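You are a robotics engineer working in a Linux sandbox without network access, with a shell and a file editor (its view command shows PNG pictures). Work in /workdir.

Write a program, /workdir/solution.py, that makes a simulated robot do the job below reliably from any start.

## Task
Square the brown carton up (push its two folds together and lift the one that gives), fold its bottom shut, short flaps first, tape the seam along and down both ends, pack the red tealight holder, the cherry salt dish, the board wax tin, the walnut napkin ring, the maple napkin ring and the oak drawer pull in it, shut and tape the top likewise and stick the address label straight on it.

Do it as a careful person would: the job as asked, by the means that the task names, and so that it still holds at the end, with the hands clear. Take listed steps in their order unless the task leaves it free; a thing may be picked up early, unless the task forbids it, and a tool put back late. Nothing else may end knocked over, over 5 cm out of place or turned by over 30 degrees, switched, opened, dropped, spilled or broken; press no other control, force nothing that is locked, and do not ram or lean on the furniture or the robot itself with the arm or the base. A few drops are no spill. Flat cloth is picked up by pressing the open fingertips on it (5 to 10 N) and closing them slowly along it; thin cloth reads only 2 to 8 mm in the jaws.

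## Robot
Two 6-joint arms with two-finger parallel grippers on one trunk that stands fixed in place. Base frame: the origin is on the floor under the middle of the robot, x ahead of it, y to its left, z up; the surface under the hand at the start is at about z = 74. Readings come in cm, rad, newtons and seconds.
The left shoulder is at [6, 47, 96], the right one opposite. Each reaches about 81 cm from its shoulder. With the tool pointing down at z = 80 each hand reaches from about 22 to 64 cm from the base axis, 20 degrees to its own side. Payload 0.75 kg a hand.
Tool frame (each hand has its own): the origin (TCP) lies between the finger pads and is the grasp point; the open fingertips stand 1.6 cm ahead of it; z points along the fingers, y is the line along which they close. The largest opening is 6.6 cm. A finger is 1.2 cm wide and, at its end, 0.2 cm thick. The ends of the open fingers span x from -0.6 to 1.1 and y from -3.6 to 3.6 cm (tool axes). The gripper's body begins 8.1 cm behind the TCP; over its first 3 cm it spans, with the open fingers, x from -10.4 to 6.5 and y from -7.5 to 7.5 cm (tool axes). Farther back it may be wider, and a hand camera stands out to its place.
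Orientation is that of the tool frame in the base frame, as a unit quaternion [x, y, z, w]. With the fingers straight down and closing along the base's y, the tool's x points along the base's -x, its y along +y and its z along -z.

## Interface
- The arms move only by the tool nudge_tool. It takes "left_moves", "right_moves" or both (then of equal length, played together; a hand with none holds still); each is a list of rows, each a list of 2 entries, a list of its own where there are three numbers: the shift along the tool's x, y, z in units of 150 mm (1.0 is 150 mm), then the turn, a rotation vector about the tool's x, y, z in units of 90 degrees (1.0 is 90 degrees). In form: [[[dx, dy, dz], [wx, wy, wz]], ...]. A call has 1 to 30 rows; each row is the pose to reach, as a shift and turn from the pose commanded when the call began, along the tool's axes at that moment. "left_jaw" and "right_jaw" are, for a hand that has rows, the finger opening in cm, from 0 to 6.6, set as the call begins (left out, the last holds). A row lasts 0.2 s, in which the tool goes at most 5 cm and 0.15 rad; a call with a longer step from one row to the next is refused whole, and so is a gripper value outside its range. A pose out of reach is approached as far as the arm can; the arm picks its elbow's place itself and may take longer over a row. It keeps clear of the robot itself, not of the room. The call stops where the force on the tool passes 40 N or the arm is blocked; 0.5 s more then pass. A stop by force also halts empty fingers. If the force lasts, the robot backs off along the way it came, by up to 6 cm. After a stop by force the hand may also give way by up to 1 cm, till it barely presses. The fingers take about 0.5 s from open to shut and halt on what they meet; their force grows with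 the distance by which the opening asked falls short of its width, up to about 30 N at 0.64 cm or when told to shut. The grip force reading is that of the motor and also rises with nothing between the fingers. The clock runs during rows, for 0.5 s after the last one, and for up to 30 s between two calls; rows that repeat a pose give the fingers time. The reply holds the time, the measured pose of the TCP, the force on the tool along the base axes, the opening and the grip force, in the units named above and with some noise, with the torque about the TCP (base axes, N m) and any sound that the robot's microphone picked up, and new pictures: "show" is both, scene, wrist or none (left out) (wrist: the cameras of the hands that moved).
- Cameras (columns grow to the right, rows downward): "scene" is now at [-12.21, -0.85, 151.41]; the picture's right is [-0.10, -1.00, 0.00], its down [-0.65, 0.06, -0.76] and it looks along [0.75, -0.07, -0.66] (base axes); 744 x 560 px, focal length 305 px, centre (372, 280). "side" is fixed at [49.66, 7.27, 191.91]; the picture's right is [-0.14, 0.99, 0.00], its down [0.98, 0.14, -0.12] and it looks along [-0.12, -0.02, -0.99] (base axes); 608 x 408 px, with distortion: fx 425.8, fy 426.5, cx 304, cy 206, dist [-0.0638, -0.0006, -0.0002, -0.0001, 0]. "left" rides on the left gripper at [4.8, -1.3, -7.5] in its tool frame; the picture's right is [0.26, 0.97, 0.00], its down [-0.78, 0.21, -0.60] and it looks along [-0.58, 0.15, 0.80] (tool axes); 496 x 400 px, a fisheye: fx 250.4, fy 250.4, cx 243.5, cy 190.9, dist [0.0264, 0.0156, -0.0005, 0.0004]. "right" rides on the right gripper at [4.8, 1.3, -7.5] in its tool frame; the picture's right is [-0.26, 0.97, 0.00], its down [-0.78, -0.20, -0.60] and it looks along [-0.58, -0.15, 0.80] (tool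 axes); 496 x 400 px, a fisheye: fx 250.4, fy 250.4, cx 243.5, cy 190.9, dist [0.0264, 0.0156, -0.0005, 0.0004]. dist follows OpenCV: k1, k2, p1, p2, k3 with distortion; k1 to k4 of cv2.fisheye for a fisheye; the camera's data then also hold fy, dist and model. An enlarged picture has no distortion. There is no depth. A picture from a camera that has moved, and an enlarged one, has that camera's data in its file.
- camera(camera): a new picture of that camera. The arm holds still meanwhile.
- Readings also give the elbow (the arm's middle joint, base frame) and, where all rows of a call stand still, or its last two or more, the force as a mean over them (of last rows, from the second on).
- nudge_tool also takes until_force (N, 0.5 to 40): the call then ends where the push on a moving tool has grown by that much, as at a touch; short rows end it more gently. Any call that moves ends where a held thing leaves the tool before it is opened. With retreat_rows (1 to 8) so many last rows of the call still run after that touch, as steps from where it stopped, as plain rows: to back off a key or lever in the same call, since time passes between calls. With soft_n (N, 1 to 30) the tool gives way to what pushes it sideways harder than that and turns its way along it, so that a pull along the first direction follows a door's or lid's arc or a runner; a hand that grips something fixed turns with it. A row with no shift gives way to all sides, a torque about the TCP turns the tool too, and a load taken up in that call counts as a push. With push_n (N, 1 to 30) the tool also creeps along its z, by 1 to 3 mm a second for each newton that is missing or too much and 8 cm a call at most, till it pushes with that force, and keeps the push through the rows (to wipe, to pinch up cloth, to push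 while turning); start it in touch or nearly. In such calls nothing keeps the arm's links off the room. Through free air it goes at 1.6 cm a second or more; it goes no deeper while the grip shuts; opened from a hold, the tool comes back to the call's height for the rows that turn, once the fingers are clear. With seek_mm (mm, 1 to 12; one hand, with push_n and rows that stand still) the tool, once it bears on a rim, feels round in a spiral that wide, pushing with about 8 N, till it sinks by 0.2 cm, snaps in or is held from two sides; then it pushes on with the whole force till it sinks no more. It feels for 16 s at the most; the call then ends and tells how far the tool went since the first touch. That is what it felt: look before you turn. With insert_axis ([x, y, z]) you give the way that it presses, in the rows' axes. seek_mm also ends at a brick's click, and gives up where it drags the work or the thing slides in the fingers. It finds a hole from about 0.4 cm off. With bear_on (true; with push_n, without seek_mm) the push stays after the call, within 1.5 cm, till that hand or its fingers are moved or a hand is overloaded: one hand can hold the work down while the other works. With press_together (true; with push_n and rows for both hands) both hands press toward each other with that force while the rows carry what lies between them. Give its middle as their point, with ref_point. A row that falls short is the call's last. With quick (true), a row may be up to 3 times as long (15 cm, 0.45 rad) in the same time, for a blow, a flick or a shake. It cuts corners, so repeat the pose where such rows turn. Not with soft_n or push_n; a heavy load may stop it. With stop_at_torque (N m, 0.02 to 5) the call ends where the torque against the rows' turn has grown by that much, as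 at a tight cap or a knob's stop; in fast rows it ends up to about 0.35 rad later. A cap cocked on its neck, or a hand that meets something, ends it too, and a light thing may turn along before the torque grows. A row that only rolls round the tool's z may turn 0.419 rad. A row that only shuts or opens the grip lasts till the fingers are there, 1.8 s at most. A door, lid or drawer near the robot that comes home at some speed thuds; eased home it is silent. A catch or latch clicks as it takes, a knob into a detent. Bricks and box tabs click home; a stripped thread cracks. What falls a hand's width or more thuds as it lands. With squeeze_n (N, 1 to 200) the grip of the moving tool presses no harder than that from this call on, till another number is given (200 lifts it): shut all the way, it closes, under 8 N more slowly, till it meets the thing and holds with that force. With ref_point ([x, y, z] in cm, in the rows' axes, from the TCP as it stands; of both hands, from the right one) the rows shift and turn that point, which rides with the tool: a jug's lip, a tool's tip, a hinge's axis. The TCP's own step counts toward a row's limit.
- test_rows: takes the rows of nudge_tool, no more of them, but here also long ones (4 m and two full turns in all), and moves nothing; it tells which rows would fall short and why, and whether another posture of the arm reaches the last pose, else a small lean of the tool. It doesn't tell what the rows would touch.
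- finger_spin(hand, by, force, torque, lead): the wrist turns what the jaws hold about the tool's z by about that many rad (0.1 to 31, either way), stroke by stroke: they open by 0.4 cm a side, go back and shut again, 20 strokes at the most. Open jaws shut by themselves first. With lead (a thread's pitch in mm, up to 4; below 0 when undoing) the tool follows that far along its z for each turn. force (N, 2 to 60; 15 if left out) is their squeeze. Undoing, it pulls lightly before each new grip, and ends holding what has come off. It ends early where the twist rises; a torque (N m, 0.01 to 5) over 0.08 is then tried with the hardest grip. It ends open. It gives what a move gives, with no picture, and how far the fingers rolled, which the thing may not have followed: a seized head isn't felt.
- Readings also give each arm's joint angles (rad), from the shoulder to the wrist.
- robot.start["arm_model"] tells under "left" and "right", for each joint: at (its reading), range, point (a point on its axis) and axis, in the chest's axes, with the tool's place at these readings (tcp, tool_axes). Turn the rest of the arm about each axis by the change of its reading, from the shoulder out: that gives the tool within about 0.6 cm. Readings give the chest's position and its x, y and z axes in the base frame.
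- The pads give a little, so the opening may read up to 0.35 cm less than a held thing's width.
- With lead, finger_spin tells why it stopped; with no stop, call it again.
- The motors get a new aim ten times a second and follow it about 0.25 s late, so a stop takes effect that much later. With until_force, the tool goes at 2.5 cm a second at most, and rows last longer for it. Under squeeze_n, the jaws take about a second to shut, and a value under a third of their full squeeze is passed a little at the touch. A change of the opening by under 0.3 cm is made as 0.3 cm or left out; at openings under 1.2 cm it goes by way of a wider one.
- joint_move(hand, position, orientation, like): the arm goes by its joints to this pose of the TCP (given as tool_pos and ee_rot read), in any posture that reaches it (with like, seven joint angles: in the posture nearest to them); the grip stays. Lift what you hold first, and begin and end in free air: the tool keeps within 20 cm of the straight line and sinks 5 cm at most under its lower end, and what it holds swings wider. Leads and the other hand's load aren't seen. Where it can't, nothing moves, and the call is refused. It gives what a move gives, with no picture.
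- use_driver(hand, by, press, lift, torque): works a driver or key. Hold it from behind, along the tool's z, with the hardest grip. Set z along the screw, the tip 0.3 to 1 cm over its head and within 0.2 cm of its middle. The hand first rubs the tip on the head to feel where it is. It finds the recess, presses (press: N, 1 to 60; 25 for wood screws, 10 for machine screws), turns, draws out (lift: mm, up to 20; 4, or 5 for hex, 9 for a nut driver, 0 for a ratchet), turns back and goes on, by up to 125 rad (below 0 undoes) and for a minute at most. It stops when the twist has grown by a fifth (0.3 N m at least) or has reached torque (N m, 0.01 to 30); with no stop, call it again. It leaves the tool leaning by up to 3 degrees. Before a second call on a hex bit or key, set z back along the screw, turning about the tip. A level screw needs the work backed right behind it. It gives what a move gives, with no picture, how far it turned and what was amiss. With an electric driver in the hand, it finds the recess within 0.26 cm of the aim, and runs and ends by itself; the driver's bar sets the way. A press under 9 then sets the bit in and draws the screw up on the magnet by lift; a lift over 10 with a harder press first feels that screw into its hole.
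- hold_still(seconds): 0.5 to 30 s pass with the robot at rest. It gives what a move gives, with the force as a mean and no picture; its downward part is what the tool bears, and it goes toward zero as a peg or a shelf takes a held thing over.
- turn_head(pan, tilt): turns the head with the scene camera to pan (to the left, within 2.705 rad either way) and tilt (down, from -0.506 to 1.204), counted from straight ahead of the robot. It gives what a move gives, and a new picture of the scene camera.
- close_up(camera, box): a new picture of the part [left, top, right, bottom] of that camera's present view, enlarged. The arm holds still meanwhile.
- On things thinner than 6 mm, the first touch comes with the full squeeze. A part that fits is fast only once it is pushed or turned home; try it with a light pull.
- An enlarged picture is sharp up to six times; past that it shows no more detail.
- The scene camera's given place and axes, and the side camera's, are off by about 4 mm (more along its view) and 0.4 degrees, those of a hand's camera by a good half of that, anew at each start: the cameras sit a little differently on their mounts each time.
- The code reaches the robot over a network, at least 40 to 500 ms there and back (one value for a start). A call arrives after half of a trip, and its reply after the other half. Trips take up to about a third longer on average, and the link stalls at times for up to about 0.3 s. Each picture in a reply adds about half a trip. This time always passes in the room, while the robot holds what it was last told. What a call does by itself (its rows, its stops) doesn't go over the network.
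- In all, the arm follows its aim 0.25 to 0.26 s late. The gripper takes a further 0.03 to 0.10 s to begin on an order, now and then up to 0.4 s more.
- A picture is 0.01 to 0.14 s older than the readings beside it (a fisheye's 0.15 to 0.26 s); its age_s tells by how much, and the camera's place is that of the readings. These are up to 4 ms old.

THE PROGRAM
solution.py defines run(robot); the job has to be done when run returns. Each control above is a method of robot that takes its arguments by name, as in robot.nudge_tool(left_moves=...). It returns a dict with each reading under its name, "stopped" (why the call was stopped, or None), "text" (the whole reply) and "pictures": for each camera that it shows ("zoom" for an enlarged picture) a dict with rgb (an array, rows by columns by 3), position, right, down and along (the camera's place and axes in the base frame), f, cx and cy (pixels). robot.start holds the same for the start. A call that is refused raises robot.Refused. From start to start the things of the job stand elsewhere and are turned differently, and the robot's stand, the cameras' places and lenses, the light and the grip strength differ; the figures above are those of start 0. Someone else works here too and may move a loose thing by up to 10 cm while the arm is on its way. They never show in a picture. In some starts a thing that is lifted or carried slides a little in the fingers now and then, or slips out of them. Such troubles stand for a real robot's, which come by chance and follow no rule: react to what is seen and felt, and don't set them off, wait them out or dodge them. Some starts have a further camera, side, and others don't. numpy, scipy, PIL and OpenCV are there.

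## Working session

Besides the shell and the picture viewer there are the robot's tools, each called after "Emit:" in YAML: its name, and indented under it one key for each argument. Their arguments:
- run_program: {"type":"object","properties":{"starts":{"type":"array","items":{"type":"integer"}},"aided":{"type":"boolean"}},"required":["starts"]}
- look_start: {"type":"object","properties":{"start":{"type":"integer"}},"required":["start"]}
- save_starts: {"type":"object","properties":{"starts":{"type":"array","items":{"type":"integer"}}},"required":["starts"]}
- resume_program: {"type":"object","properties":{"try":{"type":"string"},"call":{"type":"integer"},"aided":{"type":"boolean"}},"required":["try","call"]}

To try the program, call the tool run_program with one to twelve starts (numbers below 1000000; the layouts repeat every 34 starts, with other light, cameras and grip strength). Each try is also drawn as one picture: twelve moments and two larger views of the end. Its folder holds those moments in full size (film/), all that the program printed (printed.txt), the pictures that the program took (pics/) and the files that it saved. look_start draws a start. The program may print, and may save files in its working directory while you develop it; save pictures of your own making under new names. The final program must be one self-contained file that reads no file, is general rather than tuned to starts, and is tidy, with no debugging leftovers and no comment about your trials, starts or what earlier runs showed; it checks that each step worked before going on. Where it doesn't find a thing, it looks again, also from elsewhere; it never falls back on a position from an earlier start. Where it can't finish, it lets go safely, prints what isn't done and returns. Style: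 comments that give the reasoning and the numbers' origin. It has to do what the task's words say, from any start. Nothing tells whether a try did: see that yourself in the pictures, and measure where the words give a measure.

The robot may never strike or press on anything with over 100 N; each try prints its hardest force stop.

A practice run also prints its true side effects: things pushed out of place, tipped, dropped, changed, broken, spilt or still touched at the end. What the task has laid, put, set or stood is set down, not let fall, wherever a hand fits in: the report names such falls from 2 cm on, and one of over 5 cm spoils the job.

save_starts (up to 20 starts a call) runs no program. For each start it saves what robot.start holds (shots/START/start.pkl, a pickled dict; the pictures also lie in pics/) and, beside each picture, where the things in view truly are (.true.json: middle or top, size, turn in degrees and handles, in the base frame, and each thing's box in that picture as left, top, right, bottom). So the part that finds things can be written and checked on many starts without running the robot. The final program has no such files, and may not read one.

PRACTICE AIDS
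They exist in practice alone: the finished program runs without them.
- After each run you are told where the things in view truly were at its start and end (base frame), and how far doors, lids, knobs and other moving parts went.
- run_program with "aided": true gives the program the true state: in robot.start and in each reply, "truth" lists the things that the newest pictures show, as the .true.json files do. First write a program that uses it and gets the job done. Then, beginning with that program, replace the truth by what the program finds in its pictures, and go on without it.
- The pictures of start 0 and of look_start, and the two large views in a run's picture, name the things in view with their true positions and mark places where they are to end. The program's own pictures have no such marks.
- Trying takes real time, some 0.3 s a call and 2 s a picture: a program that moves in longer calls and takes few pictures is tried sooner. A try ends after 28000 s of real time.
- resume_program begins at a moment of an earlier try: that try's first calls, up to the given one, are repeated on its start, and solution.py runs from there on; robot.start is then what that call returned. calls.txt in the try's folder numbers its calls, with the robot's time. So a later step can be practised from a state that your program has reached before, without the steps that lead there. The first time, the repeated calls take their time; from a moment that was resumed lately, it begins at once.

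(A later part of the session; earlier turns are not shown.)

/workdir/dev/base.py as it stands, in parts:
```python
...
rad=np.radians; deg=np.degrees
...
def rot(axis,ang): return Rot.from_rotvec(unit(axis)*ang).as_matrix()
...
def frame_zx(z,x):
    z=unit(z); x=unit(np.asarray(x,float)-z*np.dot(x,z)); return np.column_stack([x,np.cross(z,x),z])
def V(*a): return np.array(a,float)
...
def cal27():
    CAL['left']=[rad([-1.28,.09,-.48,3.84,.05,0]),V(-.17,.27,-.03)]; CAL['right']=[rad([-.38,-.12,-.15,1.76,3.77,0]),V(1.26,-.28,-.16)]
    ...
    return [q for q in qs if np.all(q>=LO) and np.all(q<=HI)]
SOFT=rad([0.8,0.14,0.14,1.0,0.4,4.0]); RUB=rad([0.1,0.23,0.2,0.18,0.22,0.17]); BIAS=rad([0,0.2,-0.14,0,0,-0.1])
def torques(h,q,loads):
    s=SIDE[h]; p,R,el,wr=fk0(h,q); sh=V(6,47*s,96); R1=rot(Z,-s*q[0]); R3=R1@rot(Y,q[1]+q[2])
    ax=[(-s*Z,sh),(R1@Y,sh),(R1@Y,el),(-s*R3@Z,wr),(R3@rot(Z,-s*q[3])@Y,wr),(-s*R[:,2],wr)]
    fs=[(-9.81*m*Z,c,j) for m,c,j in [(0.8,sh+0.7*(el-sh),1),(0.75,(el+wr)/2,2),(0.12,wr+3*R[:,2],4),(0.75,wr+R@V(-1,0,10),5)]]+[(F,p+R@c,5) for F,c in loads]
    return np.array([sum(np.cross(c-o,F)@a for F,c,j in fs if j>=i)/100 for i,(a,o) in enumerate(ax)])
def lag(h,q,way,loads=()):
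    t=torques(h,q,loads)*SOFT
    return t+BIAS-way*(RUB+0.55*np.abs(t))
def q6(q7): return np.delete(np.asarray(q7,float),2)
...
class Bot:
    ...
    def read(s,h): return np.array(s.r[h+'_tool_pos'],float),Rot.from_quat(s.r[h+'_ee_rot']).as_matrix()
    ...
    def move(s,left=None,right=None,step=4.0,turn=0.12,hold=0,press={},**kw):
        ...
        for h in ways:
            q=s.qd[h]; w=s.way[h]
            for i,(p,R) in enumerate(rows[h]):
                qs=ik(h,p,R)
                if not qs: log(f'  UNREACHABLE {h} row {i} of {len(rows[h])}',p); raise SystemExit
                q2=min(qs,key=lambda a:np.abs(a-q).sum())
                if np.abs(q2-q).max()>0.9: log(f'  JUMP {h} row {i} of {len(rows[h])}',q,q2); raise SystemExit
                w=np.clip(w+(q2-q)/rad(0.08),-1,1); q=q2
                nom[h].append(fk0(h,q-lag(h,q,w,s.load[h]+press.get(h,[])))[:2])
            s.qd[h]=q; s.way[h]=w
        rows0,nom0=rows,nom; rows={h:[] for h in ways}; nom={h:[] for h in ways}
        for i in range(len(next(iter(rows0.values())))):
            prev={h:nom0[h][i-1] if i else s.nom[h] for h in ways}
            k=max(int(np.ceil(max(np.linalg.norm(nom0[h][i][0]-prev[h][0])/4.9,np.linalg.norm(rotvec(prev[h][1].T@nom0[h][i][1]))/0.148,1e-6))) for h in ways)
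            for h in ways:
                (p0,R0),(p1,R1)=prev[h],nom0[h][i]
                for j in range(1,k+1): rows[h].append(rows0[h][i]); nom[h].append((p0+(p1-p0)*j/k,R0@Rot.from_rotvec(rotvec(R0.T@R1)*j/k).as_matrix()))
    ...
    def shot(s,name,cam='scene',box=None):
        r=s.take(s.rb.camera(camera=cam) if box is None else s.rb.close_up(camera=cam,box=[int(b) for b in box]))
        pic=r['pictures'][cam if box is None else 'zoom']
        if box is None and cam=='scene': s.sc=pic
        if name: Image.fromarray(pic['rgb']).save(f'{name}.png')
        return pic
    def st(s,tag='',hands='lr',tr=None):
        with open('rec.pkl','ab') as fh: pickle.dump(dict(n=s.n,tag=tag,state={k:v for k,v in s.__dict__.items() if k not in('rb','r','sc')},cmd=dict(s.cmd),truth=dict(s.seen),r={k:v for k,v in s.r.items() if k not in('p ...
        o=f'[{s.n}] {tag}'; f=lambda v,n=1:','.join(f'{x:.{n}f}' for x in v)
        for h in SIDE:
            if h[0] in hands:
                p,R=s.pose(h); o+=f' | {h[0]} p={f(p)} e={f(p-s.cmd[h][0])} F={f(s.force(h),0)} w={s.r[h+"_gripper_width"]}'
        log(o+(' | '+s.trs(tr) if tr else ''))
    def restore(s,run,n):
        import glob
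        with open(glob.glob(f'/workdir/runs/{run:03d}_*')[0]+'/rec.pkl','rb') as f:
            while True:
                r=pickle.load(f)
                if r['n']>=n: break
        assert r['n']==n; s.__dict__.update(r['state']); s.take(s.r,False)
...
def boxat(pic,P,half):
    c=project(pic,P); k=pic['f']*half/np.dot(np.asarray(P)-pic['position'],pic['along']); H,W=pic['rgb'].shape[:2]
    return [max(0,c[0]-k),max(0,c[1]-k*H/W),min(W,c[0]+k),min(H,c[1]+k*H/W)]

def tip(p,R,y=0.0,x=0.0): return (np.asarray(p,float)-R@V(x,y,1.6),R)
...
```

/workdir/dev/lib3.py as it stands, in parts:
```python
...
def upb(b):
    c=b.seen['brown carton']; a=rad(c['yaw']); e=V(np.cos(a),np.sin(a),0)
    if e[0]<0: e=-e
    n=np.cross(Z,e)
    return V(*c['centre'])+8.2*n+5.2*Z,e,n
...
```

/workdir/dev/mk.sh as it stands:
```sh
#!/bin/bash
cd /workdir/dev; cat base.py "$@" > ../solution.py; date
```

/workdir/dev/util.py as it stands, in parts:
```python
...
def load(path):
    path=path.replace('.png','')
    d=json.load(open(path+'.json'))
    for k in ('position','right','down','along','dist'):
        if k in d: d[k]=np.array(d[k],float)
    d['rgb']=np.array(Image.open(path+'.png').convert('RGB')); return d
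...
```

View /tmp/m.png

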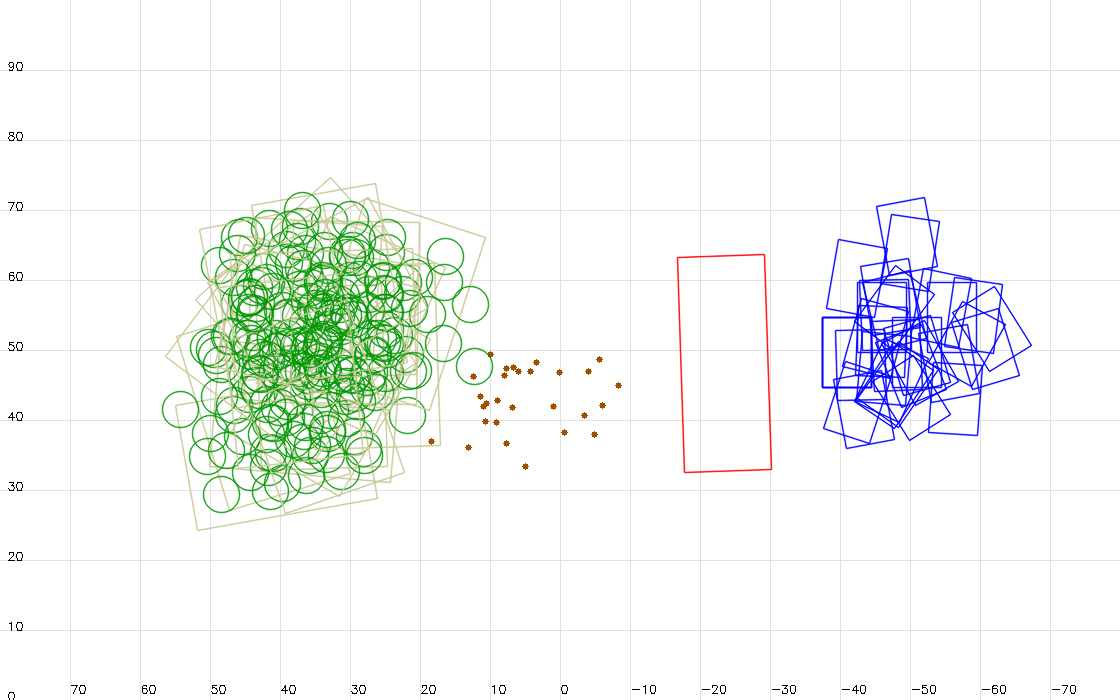

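```bash
cd /workdir/dev; cat > e19.py <<'E'
def side_tool(u,tilt,roll,e):
    z=u*np.cos(rad(tilt))-Z*np.sin(rad(tilt)); return frame_zx(z,-Z)@rot(Z,rad(roll))
def run(robot):
    cal27(); b=Bot(robot); b.restore(55,69); b.heard=[]; b.quiet=False
    def hands(m,psi,tl,tr,roll,gap):
        e=V(np.cos(rad(psi)),np.sin(rad(psi)),0); n=np.cross(Z,e)
        return tip(m+n*(8.4+gap),side_tool(-n,tl,roll,e)),tip(m-n*(8.4+gap),side_tool(n,tr,0,e))
    def both(*P,say=True,**kw):
        H=[hands(*p) for p in P]; b.move(left=[h[0] for h in H],right=[h[1] for h in H],**kw)
        if say: b.st(str(P[-1][2:]),tr='bw')
    S=-180
    b.shot(None); bx=boxat(b.sc,V(36,0,88),30)
    for tl,tr,dz,g in [(15,10,-4,-1.2),(35,30,-6.8,-1.2),(35,10,-5,-1.2),(15,30,-4,-1.2),(25,20,-5,-1.2)]:
        c,e,n=upb(b); psi=float(deg(np.arctan2(e[1],e[0]))); m=c+dz*Z-0.7*e
        both((m,psi,tl,tr,S,2),say=False)
        both((m,psi,tl,tr,S,g),step=1,say=False)
        both((m+2*Z,psi,tl,tr,S,g),step=0.5)
        both((m,psi,tl,tr,S,g),step=0.5,say=False)
        both((m,psi,tl,tr,S,2),say=False)
    c,e,n=upb(b); psi=float(deg(np.arctan2(e[1],e[0]))); m=c-4.3*Z-0.7*e
    both((m,psi,15,10,S,2)); both((m,psi,15,10,S,-1.3),step=1)
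    m2=V(36,-2,94); p2=-15
    both((m+3*Z,psi,15,10,S,-1.3),step=1)
    both((m2,p2,0,10,S,-1.5),step=1,turn=0.06); b.shot('g1','scene',bx)
    both((m2,p2,0,10,S*0.75,-1.5),turn=0.1)
    both((m2,p2,0,10,S/2,-1.5),turn=0.1); b.shot('g2','scene',bx)
    both((m2,p2,0,10,S/4,-1.5),turn=0.1)
    both((m2,p2,0,10,0,-1.5),turn=0.1); b.shot('g3','scene',bx)
    m3=V(36,-2,78.6); p3=-15
    both((m3+8*Z,p3,15,15,0,-1.3),step=1,turn=0.06)
    both((m3+2*Z,p3,24,24,0,-1.3),step=1,turn=0.06)
    both((m3-0.3*Z,p3,26,26,0,-1.3),step=0.5); b.shot('g4','scene',bx)
    both((m3,p3,26,26,0,3),step=1)
    both((m3+3*Z,p3,45,45,0,4))
    both((m3+18*Z,p3,55,55,0,6))
    b.shot('g5','scene',bx); b.st('end',tr='all')
E
./mk.sh lib2.py lib3.py e19.py; python3 mock.py 55 69
```

```text
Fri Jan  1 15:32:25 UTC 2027
mock ok
```

Emit:
resume_program:
  try: "055_start27"
  call: 144
  aided: true

```text
start 27: the program ran to its end; ended at 394 s after 45 calls; force stops 0; side effects: none; picture: runs/057_start27/film.png
truly, at the start (base frame, cm): brown carton middle [37.0, 18.4, 74.2], turned -89.0 degrees; red tealight holder middle [51.9, 47.2, 76.9], turned -100.0 degrees; brown carton inside top [32.6, 18.3, 82.3], turned -89.0 degrees; cherry salt dish middle [33.2, 41.6, 76.7], turned -100.0 degrees; board wax tin middle [50.4, 38.6, 76.3], turned -100.0 degrees; walnut napkin ring middle [34.8, 50.3, 76.7], turned -100.0 degrees; maple napkin ring middle [41.8, 40.1, 76.7], turned -100.0 degrees; oak drawer pull middle [43.4, 48.7, 76.9], turned -100.0 degrees; address label middle [49.7, -41.0, 81.5], turned -90.0 degrees; brown carton back bottom flap middle [28.3, 2.2, 75.1], turned to 0.0 degrees (shut 90.0, open 0.0); brown carton back wall middle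 [37.4, 2.4, 75.1], turned to 178.0 degrees (shut 90.0, open 0.0); brown carton back top flap middle [46.5, 2.6, 75.1], turned to 0.0 degrees (shut 90.0, open 0.0); brown carton front bottom flap middle [27.9, 18.2, 74.2], turned to 0.0 degrees (shut 90.0, open 0.0); brown carton left bottom flap middle [28.2, 21.2, 74.8], turned to 0.0 degrees (shut 90.0, open 0.0); brown carton left wall middle [37.0, 21.4, 74.8], turned to 2.0 degrees (shut 90.0, open 0.0); brown carton front top flap middle [46.2, 18.6, 74.2], turned to 0.0 degrees (shut 90.0, open 0.0)
truly, at the end (base frame, cm): brown carton middle [28.6, -8.4, 79.2], turned 166.0 degrees; red tealight holder middle [51.9, 47.2, 76.9], turned -100.0 degrees; brown carton inside top [30.6, -0.5, 74.8], turned 166.0 degrees; cherry salt dish middle [33.2, 41.6, 76.7], turned -100.0 degrees; board wax tin middle [50.4, 38.6, 76.3], turned -100.0 degrees; walnut napkin ring middle [34.8, 50.3, 76.7], turned -100.0 degrees; maple napkin ring middle [41.8, 40.1, 76.7], turned -100.0 degrees; oak drawer pull middle [43.4, 48.7, 76.9], turned -100.0 degrees; address label middle [49.7, -41.0, 81.5], turned -90.0 degrees; brown carton back top flap middle [32.6, 7.4, 88.4], turned to 0.8 degrees (shut 90.0, open 0.0); brown carton front top flap middle [28.6, -8.4, 88.4], turned to 0.4 degrees (shut 90.0, open 0.0); brown carton left top flap middle [41.5, -3.2, 88.0], turned to 0.1 degrees (shut 90.0, open 0.0); brown carton back wall middle [32.7, 7.5, 79.2], turned to 89.9 degrees (shut 90.0, open 0.0); brown carton left wall middle [41.5, -3.2, 79.2], turned to 90.1 degrees (shut 90.0, open 0.0); brown carton right top flap middle [19.8, 2.3, 88.0], turned to -0.1 degrees (shut 90.0, open 0.0); brown carton back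 bottom flap middle [31.7, 3.5, 74.2], turned to 90.2 degrees (shut 90.0, open 0.0)
truly, parts that move: brown carton back bottom flap turns from 90 (shut) to 0 (open) degrees: 0 at the start, 0 to 90.3 on the way, 90.2 at the end; brown carton back wall turns from 90 (shut) to 0 (open) degrees: 178 at the start, 89.9 to 178 on the way, 89.9 at the end; brown carton back top flap turns from 90 (shut) to 0 (open) degrees: 0 at the start, 0 to 0.8 on the way, 0.8 at the end; brown carton front bottom flap turns from 90 (shut) to 0 (open) degrees: 0 at the start, 0 to 90.3 on the way, 90.3 at the end; brown carton left bottom flap turns from 90 (shut) to 0 (open) degrees: 0 at the start, 0 to 90 on the way, 90 at the end; brown carton left wall turns from 90 (shut) to 0 (open) degrees: 2 at the start, 2 to 90.1 on the way, 90.1 at the end; brown carton front top flap turns from 90 (shut) to 0 (open) degrees: 0 at the start, -1.2 to 1.9 on the way, 0.4 at the end; brown carton right bottom flap turns from 90 (shut) to 0 (open) degrees: 90 at the start, 89.9 to 90 on the way, 89.9 at the end
```

```bash
cd /workdir; dev/L 200; rm -f /tmp/m.png; python3 dev/util.py 3 520 'g*.png'
```

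```text
runs/057_start27
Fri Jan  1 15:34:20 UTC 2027
[73] (15, 10, -180, -1.2) | l p=42.9,7.5,90.6 e=1.7,1.7,-0.1 F=6,5,-2 w=6.59 | r p=35.3,-11.2,90.2 e=0.7,-0.7,-0.4 F=0,-5,-5 w=0.0 | C [36.7, -9.9, 88.7] yaw -22 tilt 89 bw=90
[78] (35, 30, -180, -1.2) | l p=44.0,7.4,88.2 e=1.8,1.8,-0.2 F=3,7,-3 w=6.59 | r p=36.3,-11.2,87.8 e=0.5,-0.9,-0.5 F=-2,-7,-4 w=0.0 | C [37.0, -9.7, 87.1] yaw -20 tilt 90 bw=90
[83] (35, 10, -180, -1.2) | l p=43.8,7.6,90.0 e=1.8,1.9,-0.2 F=2,7,-3 w=6.59 | r p=36.3,-11.2,89.2 e=0.4,-0.7,-0.4 F=0,-4,-5 w=0.0 | C [37.7, -9.9, 88.8] yaw -19 tilt 92 bw=90
[88] (15, 30, -180, -1.2) | l p=43.7,7.7,90.6 e=1.5,1.5,-0.1 F=7,4,-3 w=6.59 | r p=36.9,-11.2,90.6 e=0.4,-0.9,-0.5 F=-2,-7,-3 w=0.0 | C [39.0, -9.7, 87.1] yaw -17 tilt 84 bw=90
[93] (25, 20, -180, -1.2) | l p=44.5,7.6,90.0 e=1.7,1.6,0.0 F=3,6,-3 w=6.59 | r p=38.8,-11.7,89.5 e=0.7,-1.0,-0.4 F=-1,-7,-3 w=0.0 | C [39.3, -10.1, 87.1] yaw -14 tilt 90 bw=90
[96] (15, 10, -180, 2) | l p=43.4,9.5,88.6 e=0.1,-0.0,0.2 F=2,-2,2 w=6.59 | r p=37.6,-13.7,88.3 e=-0.1,-0.1,0.1 F=-2,-1,2 w=0.0 | C [39.2, -10.2, 87.1] yaw -14 tilt 90 bw=90
[97] (15, 10, -180, -1.3) | l p=44.1,7.8,88.5 e=1.5,1.5,0.1 F=-4,13,4 w=6.59 | r p=39.5,-11.8,88.2 e=1.1,-1.3,-0.0 F=-4,-12,4 w=0.0 | C [40.8, -10.3, 87.1] yaw -13 tilt 90 bw=90
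[98] (15, 10, -180, -1.3) | l p=44.0,7.9,91.3 e=1.4,1.5,-0.1 F=6,5,-3 w=6.59 | r p=39.6,-11.7,91.0 e=1.2,-1.2,-0.3 F=2,-6,-5 w=0.0 | C [40.8, -10.3, 89.9] yaw -12 tilt 90 bw=90
[99] (0, 10, -180, -1.5) | l p=40.0,7.9,94.2 e=1.8,1.6,0.2 F=4,7,-3 w=6.59 | r p=35.3,-11.5,94.1 e=1.5,-1.3,-0.2 F=3,-8,-5 w=0.0 | C [36.6, -10.0, 92.9] yaw -13 tilt 89 bw=90
[101] (0, 10, -135.0, -1.5) | l p=39.9,7.9,94.2 e=1.7,1.7,0.2 F=4,8,-4 w=6.59 | r p=35.2,-11.5,94.1 e=1.4,-1.3,-0.2 F=2,-8,-3 w=0.0 | C [37.0, -10.2, 93.5] yaw -13 tilt 92 bw=90
[102] (0, 10, -90.0, -1.5) | l p=40.0,7.9,94.2 e=1.8,1.7,0.2 F=6,8,-4 w=6.59 | r p=35.1,-11.4,94.1 e=1.3,-1.3,-0.2 F=1,-11,-2 w=0.0 | C [36.9, -10.2, 94.7] yaw -13 tilt 91 bw=90
[104] (0, 10, -45.0, -1.5) | l p=40.0,8.0,94.4 e=1.8,1.8,0.4 F=3,8,-1 w=6.59 | r p=35.0,-11.4,94.0 e=1.2,-1.2,-0.3 F=2,-8,-4 w=0.0 | C [36.6, -10.0, 95.0] yaw 102 tilt 93 bw=90
[105] (0, 10, 0, -1.5) | l p=39.9,8.0,94.5 e=1.7,1.8,0.5 F=3,10,-2 w=6.59 | r p=35.1,-11.5,94.0 e=1.3,-1.3,-0.3 F=0,-10,-3 w=0.0 | C [36.4, -9.9, 95.2] yaw 148 tilt 98 bw=90
[107] (15, 15, 0, -1.3) | l p=39.8,7.8,87.4 e=1.6,1.5,0.4 F=-3,13,7 w=6.59 | r p=34.9,-11.7,86.8 e=1.1,-1.3,-0.2 F=-4,-14,5 w=0.0 | C [36.0, -10.0, 88.1] yaw 153 tilt 97 bw=90
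[108] (24, 24, 0, -1.3) | l p=39.8,7.9,81.1 e=1.6,1.7,-0.2 F=-2,10,1 w=6.59 | r p=34.2,-11.2,80.9 e=0.4,-0.9,-0.4 F=-4,-9,2 w=0.0 | C [28.8, -8.3, 79.2] yaw 167 tilt 90 bw=90
[109] (26, 26, 0, -1.3) | l p=39.9,7.9,78.8 e=1.7,1.7,-0.2 F=-1,9,2 w=6.59 | r p=34.2,-11.1,78.5 e=0.4,-0.9,-0.5 F=-4,-9,2 w=0.0 | C [28.8, -8.2, 79.2] yaw 167 tilt 90 bw=90
[111] (26, 26, 0, 3) | l p=39.2,10.4,79.4 e=-0.1,-0.0,0.1 F=3,-2,-4 w=6.59 | r p=32.8,-14.3,79.5 e=0.1,0.1,0.2 F=2,3,-4 w=0.0 | C [28.6, -8.4, 79.2] yaw 166 tilt 90 bw=90
[112] (45, 45, 0, 4) | l p=39.4,11.1,82.8 e=-0.1,0.0,0.1 F=-0,0,-2 w=6.59 | r p=32.4,-15.2,82.8 e=-0.1,-0.1,0.0 F=0,-0,-3 w=0.0 | C [28.6, -8.4, 79.2] yaw 166 tilt 90 bw=90
[113] (55, 55, 0, 6) | l p=39.9,13.0,97.9 e=-0.0,0.2,0.0 F=0,-1,-3 w=6.59 | r p=32.0,-16.9,98.0 e=0.0,-0.1,0.0 F=-0,0,-3 w=0.0 | C [28.6, -8.4, 79.2] yaw 166 tilt 90 bw=90
[114] end | l p=39.9,13.0,97.9 e=-0.0,0.2,0.0 F=0,-1,-3 w=6.59 | r p=32.0,-16.9,98.0 e=0.0,-0.1,0.0 F=-0,0,-3 w=0.0 | C [28.6, -8.4, 79.2] yaw 166 tilt 90 bB=90 bT=1 bw=90 fT=0 lT=0 lw=90 rT=-0
5
```

View /tmp/m.png

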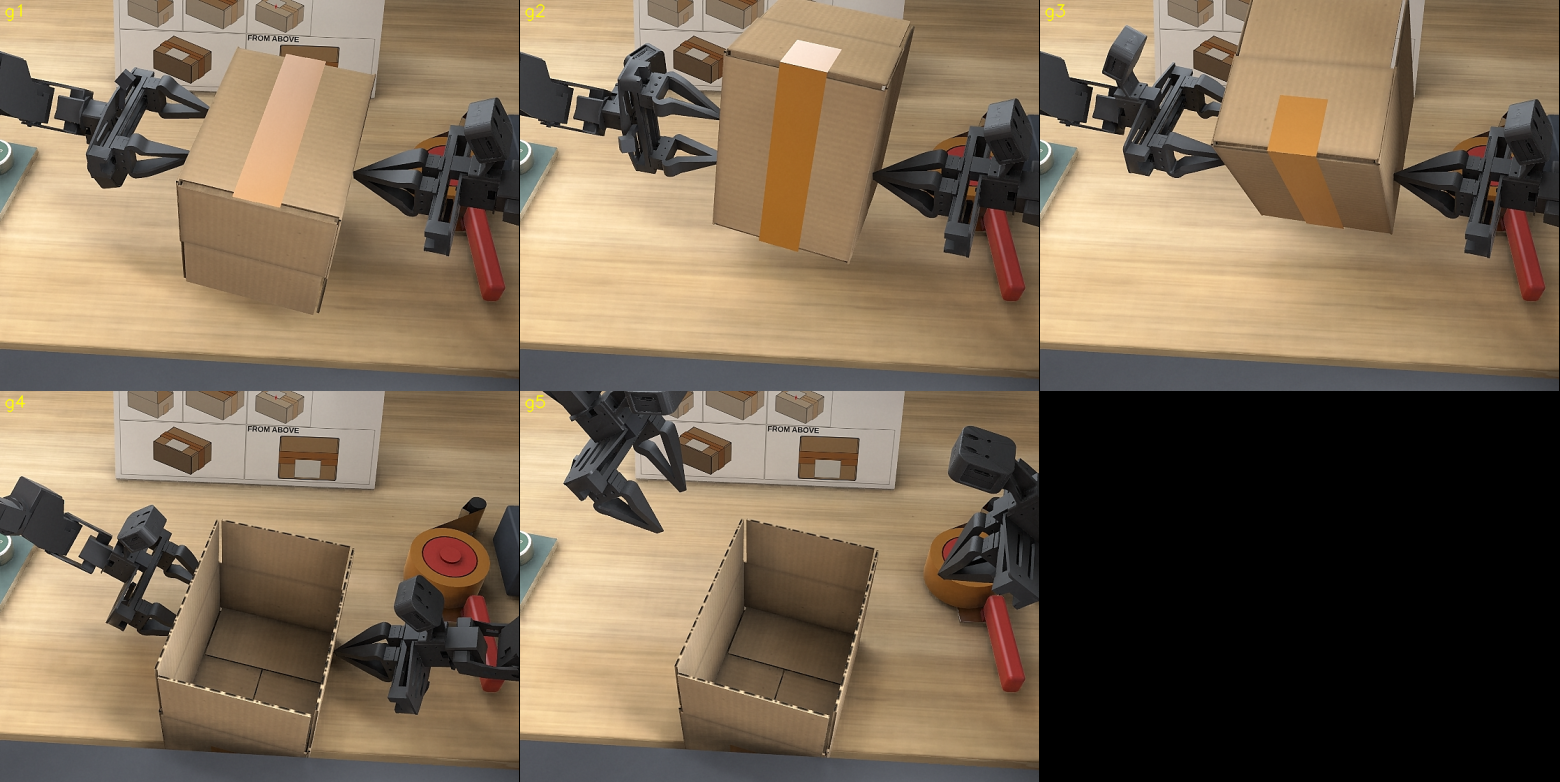

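```bash
cd /workdir
cd dev; cat > e20.py <<'E'
def carton_frame(b):
    """u: along front wall, v: axis bottom->top, w: front->back; m: middle"""
    S=b.seen; c=V(*S['brown carton']['centre'])
    return c
def run(robot):
    cal27(); b=Bot(robot); b.restore(55,69); b.heard=[]; b.quiet=False
    def hands(m,psi,tilt,roll,gap):
        e=V(np.cos(rad(psi)),np.sin(rad(psi)),0); n=np.cross(Z,e); out=[]
        for s in (1,-1):
            R=rot(e,s*rad(tilt))@rot(n,-rad(roll))@frame_zx(-s*n,-Z)
            out.append(tip(m+s*n*(8.4+gap),R))
        return out
    def both(*P,F=0,say=True,**kw):
        H=[hands(*p) for p in P]; n=V(-np.sin(rad(P[-1][1])),np.cos(rad(P[-1][1])),0)
        b.move(left=[h[0] for h in H],right=[h[1] for h in H],press={'left':[(F*n,V(0,0,1.6))],'right':[(-F*n,V(0,0,1.6))]},**kw)
        if say: b.st(str(P[-1][2:]),tr='bw')
    b.shot(None); bx=boxat(b.sc,V(36,0,88),30)
    c,e,n=upb(b); psi=float(deg(np.arctan2(e[1],e[0]))); m=c-5.1*Z+2.5*e
    L,R=hands(m+6*Z,psi,0,0,3)
    b.move(left=(b.cmd['left'][0]+10*Z+3*n,None),right=(b.cmd['right'][0]+10*Z,None))
    b.move(left=(b.cmd['left'][0],hands(m,psi,35,-90,3)[0][1]))
    b.move(left=(b.cmd['left'][0],hands(m,psi,35,0,3)[0][1]))
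    both((m,psi,0,0,2),left_jaw=5,right_jaw=5)
    both((m,psi,0,0,0),step=1); both((m,psi,0,0,0),F=10,hold=1)
    F=10; p2=-15; m2=V(34,-2,95)
    both((m+3*Z,psi,0,0,0),F=F,step=1)
    both((m2,p2,0,0,0),F=F,step=2,turn=0.06)
    both((m2,p2,0,45,0),F=F,turn=0.1); b.shot('g1','scene',bx)
    both((m2,p2,0,90,0),F=F,turn=0.1); b.shot('g2','scene',bx)
    m3=V(34,-2,74+11.35+2.5)
    both((m3+2*Z,p2,0,90,0),F=F,step=2); both((m3-0.2*Z,p2,0,90,0),F=F,step=0.7)
    both((m3,p2,0,90,0)); both((m3,p2,0,90,2.5),step=1); b.shot('g3','scene',bx)
    e=V(np.cos(rad(p2)),np.sin(rad(p2)),0); m4=m3+3.4*e
    both((m4+2*Z,p2,0,0,2.5),(m4,p2,0,-90,2.5),turn=0.14)
    both((m4,p2,0,-90,0),step=1); both((m4,p2,0,-90,0),F=F,hold=1)
    m5=V(39,-3,94)
    both((m4+3*Z,p2,0,-90,0),F=F,step=1)
    both((m5,p2,0,-90,0),(m5,p2,0,0,0),F=F,step=2,turn=0.1); b.shot('g4','scene',bx)
    m6=V(39,-4,74.1+8.6); p3=-28
    both((m6+3*Z,p3,10,0,0),F=F,step=2,turn=0.06); both((m6-0.2*Z,p3,10,0,0),F=F,step=0.7); b.shot('g5','scene',bx)
    both((m6,p3,10,0,0)); both((m6,p3,10,0,3),step=1)
    both((m6+18*Z,p3,10,0,5))
    b.shot('g6','scene',bx); b.st('end',tr='all')
E
./mk.sh lib2.py lib3.py e20.py; python3 mock.py 55 69
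```

```text
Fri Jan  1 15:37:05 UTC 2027
mock ABORT ,87.2 e=-0.9,0.8,0.0 F=-2,-1,1 w=5 | C [35.5, -10.2, 87.1] yaw -22 tilt 90 bw=90
[77] (0, 0, 0) | l p=40.0,1.8,92.0 e=-4.6,-4.0,1.8 F=1,0,1 w=5 | r p=35.9,-12.1,90.9 e=-1.3,0.7,0.7 F=-2,-1,1 w=5 | C [35.5, -10.2, 87.1] yaw -22 tilt 90 bw=90
[78] (0, 0, 0) | l p=33.5,5.2,96.5 e=-3.1,-2.4,1.5 F=1,0,1 w=5 | r p=30.1,-11.2,95.5 e=-1.3,0.4,0.5 F=-2,-1,1 w=5 | C [35.5, -10.2, 87.1] yaw -22 tilt 90 bw=90
  JUMP left row 6 of 8 [ 0.54  0.58  1.85  1.7   1.41 -3.03] [ 0.54  0.58  1.85 -1.45 -1.41  0.01]
```

```bash
cd /workdir/dev; python3 - <<'E'
s=open('base.py').read()
s=s.replace("SOFT=rad([0.8,","SOFT=rad([0.5,")
s=s.replace("""def lag(h,q,way,loads=()):
    t=torques(h,q,loads)*SOFT
    return t+BIAS-way*(RUB+0.55*np.abs(t))""","""def lag(h,q,way,loads=(),press=()):
    t=torques(h,q,loads)*SOFT
    return (torques(h,q,list(loads)+list(press))*SOFT if press else t)+BIAS-way*(RUB+0.55*np.abs(t))""")
s=s.replace("lag(h,q,w,s.load[h]+press.get(h,[]))","lag(h,q,w,s.load[h],press.get(h,[]))")
open('base.py','w').write(s)
s=open('e20.py').read()
a=s.index("    c,e,n=upb(b)"); z=s.index("    m5=V(39")
s=s[:a]+"""    c,e,n=upb(b); psi=float(deg(np.arctan2(e[1],e[0]))); m=c-4*Z+2.5*e
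    b.move(left=(b.cmd['left'][0]+10*Z+3*n,None),right=(b.cmd['right'][0]+10*Z,None))
    both((m+8*Z,psi,10,-90,3),turn=0.14)
    both((m,psi,0,-90,2),left_jaw=4.5,right_jaw=4.5)
    F=10; p2=-15; m2=V(34,-2,95)
    both((m,psi,0,-90,0),step=1); both((m,psi,0,-90,0),F=F,hold=1)
    both((m+3*Z,psi,0,-90,0),F=F,step=1)
    both((m2,p2,0,-90,0),F=F,step=2,turn=0.06)
    both((m2,p2,0,-45,0),F=F,turn=0.1); b.shot('g1','scene',bx)
    both((m2,p2,0,0,0),F=F,turn=0.1); b.shot('g2','scene',bx)
    m3=V(34,-2,74+11.35+2.5)
    both((m3+2*Z,p2,0,0,0),F=F,step=2); both((m3-0.2*Z,p2,0,0,0),F=F,step=0.7)
    both((m3,p2,0,0,0)); both((m3,p2,0,0,2.5),step=1); b.shot('g3','scene',bx)
    e=V(np.cos(rad(p2)),np.sin(rad(p2)),0); m4=m3+4.5*e
    both((m4,p2,0,-90,2.5),turn=0.14)
    both((m4,p2,0,-90,0),step=1); both((m4,p2,0,-90,0),F=F,hold=1)
"""+s[z:]
open('e20.py','w').write(s)
E
./mk.sh lib2.py lib3.py e20.py; python3 mock.py 55 69; cut -c1-150 /tmp/mock/log.txt | head -8
```

```text
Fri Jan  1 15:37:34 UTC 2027
mock ok
[72] (10, -90, 3) | l p=45.9,8.4,97.5 e=0.2,-0.1,0.9 F=1,0,1 w=6.59 | r p=35.8,-15.8,96.4 e=-0.3,-0.2,-0.1 F=-2,-1,1 w=0.0 | C [35.5, -10.2, 87.1] yaw
[73] (0, -90, 2) | l p=45.6,7.6,89.1 e=0.3,-0.0,0.8 F=1,0,1 w=4.5 | r p=36.3,-14.9,88.4 e=-0.1,-0.2,0.1 F=-2,-1,1 w=4.5 | C [35.5, -10.2, 87.1] yaw -2
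[74] (0, -90, 0) | l p=45.0,5.6,89.0 e=0.4,-0.1,0.7 F=1,0,1 w=4.5 | r p=37.1,-13.0,88.1 e=-0.1,-0.2,-0.2 F=-2,-1,1 w=4.5 | C [35.5, -10.2, 87.1] yaw -
[75] (0, -90, 0) | l p=43.2,3.9,89.0 e=-1.4,-1.8,0.7 F=1,0,1 w=4.5 | r p=36.8,-12.6,88.3 e=-0.3,0.2,0.0 F=-2,-1,1 w=4.5 | C [35.5, -10.2, 87.1] yaw -2
[76] (0, -90, 0) | l p=42.9,4.1,93.1 e=-1.7,-1.7,1.8 F=1,0,1 w=4.5 | r p=36.5,-12.6,92.1 e=-0.6,0.2,0.8 F=-2,-1,1 w=4.5 | C [35.5, -10.2, 87.1] yaw -2
[77] (0, -90, 0) | l p=35.5,6.6,96.5 e=-1.1,-1.0,1.5 F=1,0,1 w=4.5 | r p=30.8,-11.6,95.6 e=-0.6,0.1,0.6 F=-2,-1,1 w=4.5 | C [35.5, -10.2, 87.1] yaw -2
[78] (0, -45, 0) | l p=35.5,6.6,96.5 e=-1.1,-1.0,1.5 F=1,0,1 w=4.5 | r p=30.8,-11.6,95.6 e=-0.6,0.1,0.6 F=-2,-1,1 w=4.5 | C [35.5, -10.2, 87.1] yaw -2
[80] (0, 0, 0) | l p=35.5,6.6,96.5 e=-1.1,-1.0,1.5 F=1,0,1 w=4.5 | r p=30.8,-11.6,95.6 e=-0.6,0.1,0.6 F=-2,-1,1 w=4.5 | C [35.5, -10.2, 87.1] yaw -22 
```

Emit:
resume_program:
  try: "055_start27"
  call: 144
  aided: true

```text
start 27: the program ran to its end; ended at 374 s after 30 calls; force stops 0; side effects: none; picture: runs/058_start27/film.png
truly, at the start (base frame, cm): brown carton middle [37.0, 18.4, 74.2], turned -89.0 degrees; red tealight holder middle [51.9, 47.2, 76.9], turned -100.0 degrees; brown carton inside top [32.6, 18.3, 82.3], turned -89.0 degrees; cherry salt dish middle [33.2, 41.6, 76.7], turned -100.0 degrees; board wax tin middle [50.4, 38.6, 76.3], turned -100.0 degrees; walnut napkin ring middle [34.8, 50.3, 76.7], turned -100.0 degrees; maple napkin ring middle [41.8, 40.1, 76.7], turned -100.0 degrees; oak drawer pull middle [43.4, 48.7, 76.9], turned -100.0 degrees; address label middle [49.7, -41.0, 81.5], turned -90.0 degrees; brown carton back bottom flap middle [28.3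, 2.2, 75.1], turned to 0.0 degrees (shut 90.0, open 0.0); brown carton back wall middle [37.4, 2.4, 75.1], turned to 178.0 degrees (shut 90.0, open 0.0); brown carton back top flap middle [46.5, 2.6, 75.1], turned to 0.0 degrees (shut 90.0, open 0.0); brown carton front bottom flap middle [27.9, 18.2, 74.2], turned to 0.0 degrees (shut 90.0, open 0.0); brown carton left bottom flap middle [28.2, 21.2, 74.8], turned to 0.0 degrees (shut 90.0, open 0.0); brown carton left wall middle [37.0, 21.4, 74.8], turned to 2.0 degrees (shut 90.0, open 0.0); brown carton front top flap middle [46.2, 18.6, 74.2], turned to 0.0 degrees (shut 90.0, open 0.0)
truly, at the end (base frame, cm): brown carton middle [37.4, -12.6, 79.2], turned 152.0 degrees; red tealight holder middle [51.9, 47.2, 76.9], turned -100.0 degrees; cherry salt dish middle [33.2, 41.6, 76.7], turned -100.0 degrees; board wax tin middle [50.4, 38.6, 76.3], turned -100.0 degrees; walnut napkin ring middle [34.8, 50.3, 76.7], turned -100.0 degrees; maple napkin ring middle [41.8, 40.1, 76.7], turned -100.0 degrees; oak drawer pull middle [43.4, 48.7, 76.9], turned -100.0 degrees; address label middle [49.7, -41.0, 81.5], turned -90.0 degrees; brown carton front top flap middle [37.4, -12.5, 88.4], turned to 1.4 degrees (shut 90.0, open 0.0); brown carton back top flap middle [45.2, 1.8, 88.4], turned to 0.2 degrees (shut 90.0, open 0.0); brown carton right top flap middle [31.4, -0.1, 88.0], turned to -0.0 degrees (shut 90.0, open 0.0); brown carton back wall middle [45.2, 1.8, 79.2], turned to 89.9 degrees (shut 90.0, open 0.0); brown carton left top flap middle [51.1, -10.6, 88.0], turned to 0.1 degrees (shut 90.0, open 0.0); brown carton right wall middle [31.4, -0.1, 79.2], turned to 90.1 degrees (shut 90.0, open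 0.0); brown carton front bottom flap middle [39.3, -9.0, 74.2], turned to 90.2 degrees (shut 90.0, open 0.0); brown carton back bottom flap middle [43.2, -1.8, 74.2], turned to 90.2 degrees (shut 90.0, open 0.0)
truly, parts that move: brown carton back bottom flap turns from 90 (shut) to 0 (open) degrees: 0 at the start, 0 to 90.3 on the way, 90.2 at the end; brown carton back wall turns from 90 (shut) to 0 (open) degrees: 178 at the start, 89.9 to 178 on the way, 89.9 at the end; brown carton back top flap turns from 90 (shut) to 0 (open) degrees: 0 at the start, 0 to 0.2 on the way, 0.2 at the end; brown carton front bottom flap turns from 90 (shut) to 0 (open) degrees: 0 at the start, 0 to 90.2 on the way, 90.2 at the end; brown carton left bottom flap turns from 90 (shut) to 0 (open) degrees: 0 at the start, 0 to 90 on the way, 90 at the end; brown carton left wall turns from 90 (shut) to 0 (open) degrees: 2 at the start, 2 to 90.1 on the way, 90.1 at the end; brown carton front top flap turns from 90 (shut) to 0 (open) degrees: 0 at the start, 0 to 1.9 on the way, 1.4 at the end; brown carton right bottom flap turns from 90 (shut) to 0 (open) degrees: 90 at the start, 89.9 to 90 on the way, 89.9 at the end
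```

```bash
cd /workdir; dev/L 200; rm -f /tmp/m.png; python3 dev/util.py 3 480 'g*.png'
```

```text
runs/058_start27
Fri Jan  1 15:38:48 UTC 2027
[72] (10, -90, 3) | l p=45.8,8.5,96.9 e=0.0,0.0,0.3 F=-4,2,1 w=6.59 | r p=36.0,-15.6,96.7 e=-0.0,-0.0,0.1 F=1,0,3 w=0.0 | C [35.5, -10.2, 87.1] yaw -22 tilt 90 bw=90
[73] (0, -90, 2) | l p=45.4,7.6,88.5 e=0.0,-0.0,0.2 F=-5,3,3 w=4.49 | r p=36.3,-14.7,88.4 e=-0.1,-0.1,0.1 F=-2,-1,2 w=4.51 | C [35.5, -10.2, 87.1] yaw -22 tilt 90 bw=90
[74] (0, -90, 0) | l p=44.7,5.7,88.5 e=0.1,-0.1,0.2 F=-5,2,2 w=4.49 | r p=37.1,-12.9,88.1 e=-0.1,-0.1,-0.2 F=-1,-2,1 w=4.51 | C [35.5, -10.2, 87.1] yaw -22 tilt 90 bw=90
[75] (0, -90, 0) | l p=44.8,5.6,88.5 e=0.1,-0.1,0.2 F=2,8,1 w=4.47 | r p=37.1,-12.8,88.2 e=-0.0,-0.0,-0.1 F=-6,-8,4 w=4.52 | C [35.5, -10.3, 87.2] yaw -22 tilt 90 bw=90
[76] (0, -90, 0) | l p=44.6,5.6,91.4 e=-0.0,-0.1,0.1 F=9,3,-3 w=4.49 | r p=37.1,-12.8,91.1 e=-0.1,0.1,-0.2 F=-0,-4,-6 w=4.54 | C [35.5, -10.3, 90.1] yaw -22 tilt 90 bw=90
[77] (0, -90, 0) | l p=36.7,7.6,95.1 e=0.1,-0.1,0.1 F=6,2,-3 w=4.49 | r p=31.4,-11.7,94.9 e=0.0,-0.0,-0.1 F=1,-3,-4 w=4.52 | C [29.5, -9.3, 93.9] yaw -15 tilt 91 bw=90
[78] (0, -45, 0) | l p=36.5,7.5,95.3 e=-0.1,-0.2,0.3 F=5,4,-4 w=4.52 | r p=31.5,-11.7,95.0 e=0.1,-0.1,-0.0 F=2,-3,-4 w=4.54 | C [31.0, -9.9, 92.6] yaw -15 tilt 90 bw=90
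[80] (0, 0, 0) | l p=36.5,7.5,95.2 e=-0.1,-0.2,0.2 F=2,4,-3 w=4.52 | r p=31.6,-11.8,95.0 e=0.1,-0.2,0.0 F=0,-4,-2 w=4.54 | C [33.0, -10.5, 92.7] yaw 168 tilt 90 bw=90
[82] (0, 0, 0) | l p=36.3,7.5,90.0 e=-0.3,-0.2,0.2 F=-2,8,1 w=4.51 | r p=31.4,-11.8,89.8 e=0.0,-0.2,-0.0 F=-2,-7,2 w=4.51 | C [32.9, -10.4, 87.5] yaw 112 tilt 90 bw=90
[83] (0, 0, 0) | l p=36.4,7.5,87.9 e=-0.2,-0.2,0.3 F=-2,8,5 w=4.52 | r p=31.5,-11.8,87.8 e=0.0,-0.2,0.1 F=-2,-8,4 w=4.49 | C [32.9, -10.5, 85.5] yaw 75 tilt 90 bw=90
[84] (0, 0, 0) | l p=36.5,7.5,88.0 e=-0.1,-0.2,0.1 F=3,-1,-4 w=4.49 | r p=31.4,-11.8,87.7 e=0.0,-0.2,-0.1 F=0,-0,-4 w=4.51 | C [32.9, -10.4, 85.4] yaw 73 tilt 90 bw=90
[85] (0, 0, 2.5) | l p=37.2,10.0,87.9 e=-0.1,-0.1,0.1 F=3,-3,-3 w=4.49 | r p=30.8,-14.0,88.1 e=0.0,0.1,0.2 F=2,2,-4 w=4.51 | C [32.8, -10.4, 85.4] yaw -106 tilt 90 bw=90
[87] (0, -90, 2.5) | l p=41.5,8.9,87.8 e=-0.1,-0.0,-0.1 F=-3,1,0 w=4.49 | r p=34.9,-15.3,87.7 e=-0.2,-0.1,-0.2 F=-2,-0,2 w=4.51 | C [32.8, -10.4, 85.4] yaw -106 tilt 90 bw=90
[88] (0, -90, 0) | l p=41.0,6.5,88.0 e=0.1,0.0,0.1 F=-4,2,2 w=4.49 | r p=35.7,-12.9,87.7 e=-0.1,-0.1,-0.1 F=-3,-2,2 w=4.51 | C [32.9, -10.3, 85.4] yaw -106 tilt 90 bw=90
[89] (0, -90, 0) | l p=41.0,6.4,88.0 e=0.1,-0.1,0.1 F=-0,9,2 w=4.48 | r p=35.8,-12.9,87.8 e=0.1,-0.1,-0.1 F=-3,-7,2 w=4.52 | C [33.0, -10.3, 85.4] yaw 0 tilt 90 bw=90
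[90] (0, -90, 0) | l p=40.9,6.4,90.8 e=-0.0,-0.1,-0.1 F=6,4,-4 w=4.49 | r p=35.8,-12.9,90.7 e=0.0,-0.1,-0.1 F=-0,-5,-5 w=4.52 | C [32.9, -10.3, 88.3] yaw 121 tilt 90 bw=90
[91] (0, 0, 0) | l p=41.6,6.5,94.2 e=-0.0,-0.2,0.2 F=1,7,-3 w=4.49 | r p=36.6,-12.8,94.1 e=0.1,-0.1,0.1 F=-0,-6,-4 w=4.52 | C [39.4, -11.7, 90.9] yaw 165 tilt 90 bw=90
[93] (10, 0, 0) | l p=43.6,4.8,86.1 e=-0.1,-0.0,0.1 F=-2,8,1 w=4.49 | r p=34.5,-12.9,86.1 e=0.2,-0.1,0.1 F=-2,-3,1 w=4.52 | C [37.5, -12.6, 82.5] yaw 152 tilt 90 bw=90
[94] (10, 0, 0) | l p=43.6,4.6,83.0 e=-0.0,-0.2,0.3 F=-3,8,1 w=4.51 | r p=34.4,-13.0,82.9 e=0.1,-0.2,0.1 F=-3,-6,2 w=4.52 | C [37.3, -12.7, 79.3] yaw 152 tilt 90 bw=90
[96] (10, 0, 0) | l p=43.7,4.7,83.1 e=0.0,-0.1,0.1 F=6,-3,-5 w=4.49 | r p=34.4,-13.0,83.0 e=0.1,-0.2,0.0 F=1,-0,-5 w=4.51 | C [37.4, -12.6, 79.4] yaw 152 tilt 90 bw=90
[97] (10, 0, 3) | l p=45.1,7.5,83.2 e=0.0,0.0,0.2 F=-4,2,3 w=4.49 | r p=33.0,-15.3,83.2 e=0.1,0.2,0.3 F=1,2,-3 w=4.51 | C [37.4, -12.6, 79.2] yaw 152 tilt 90 bw=90
[98] (10, 0, 5) | l p=45.9,9.2,101.1 e=-0.1,-0.0,0.1 F=-0,-0,-3 w=4.49 | r p=32.0,-17.3,101.0 e=0.0,-0.1,0.0 F=-1,-0,-2 w=4.51 | C [37.4, -12.6, 79.2] yaw 152 tilt 90 bw=90
[99] end | l p=45.9,9.2,101.1 e=-0.1,-0.0,0.1 F=-0,-0,-3 w=4.49 | r p=32.0,-17.3,101.0 e=0.0,-0.1,0.0 F=-1,-0,-2 w=4.51 | C [37.4, -12.6, 79.2] yaw 152 tilt 90 bB=90 bT=0 bw=90 fB=90 fT=1 lT=0 rT=-0 r
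6
```

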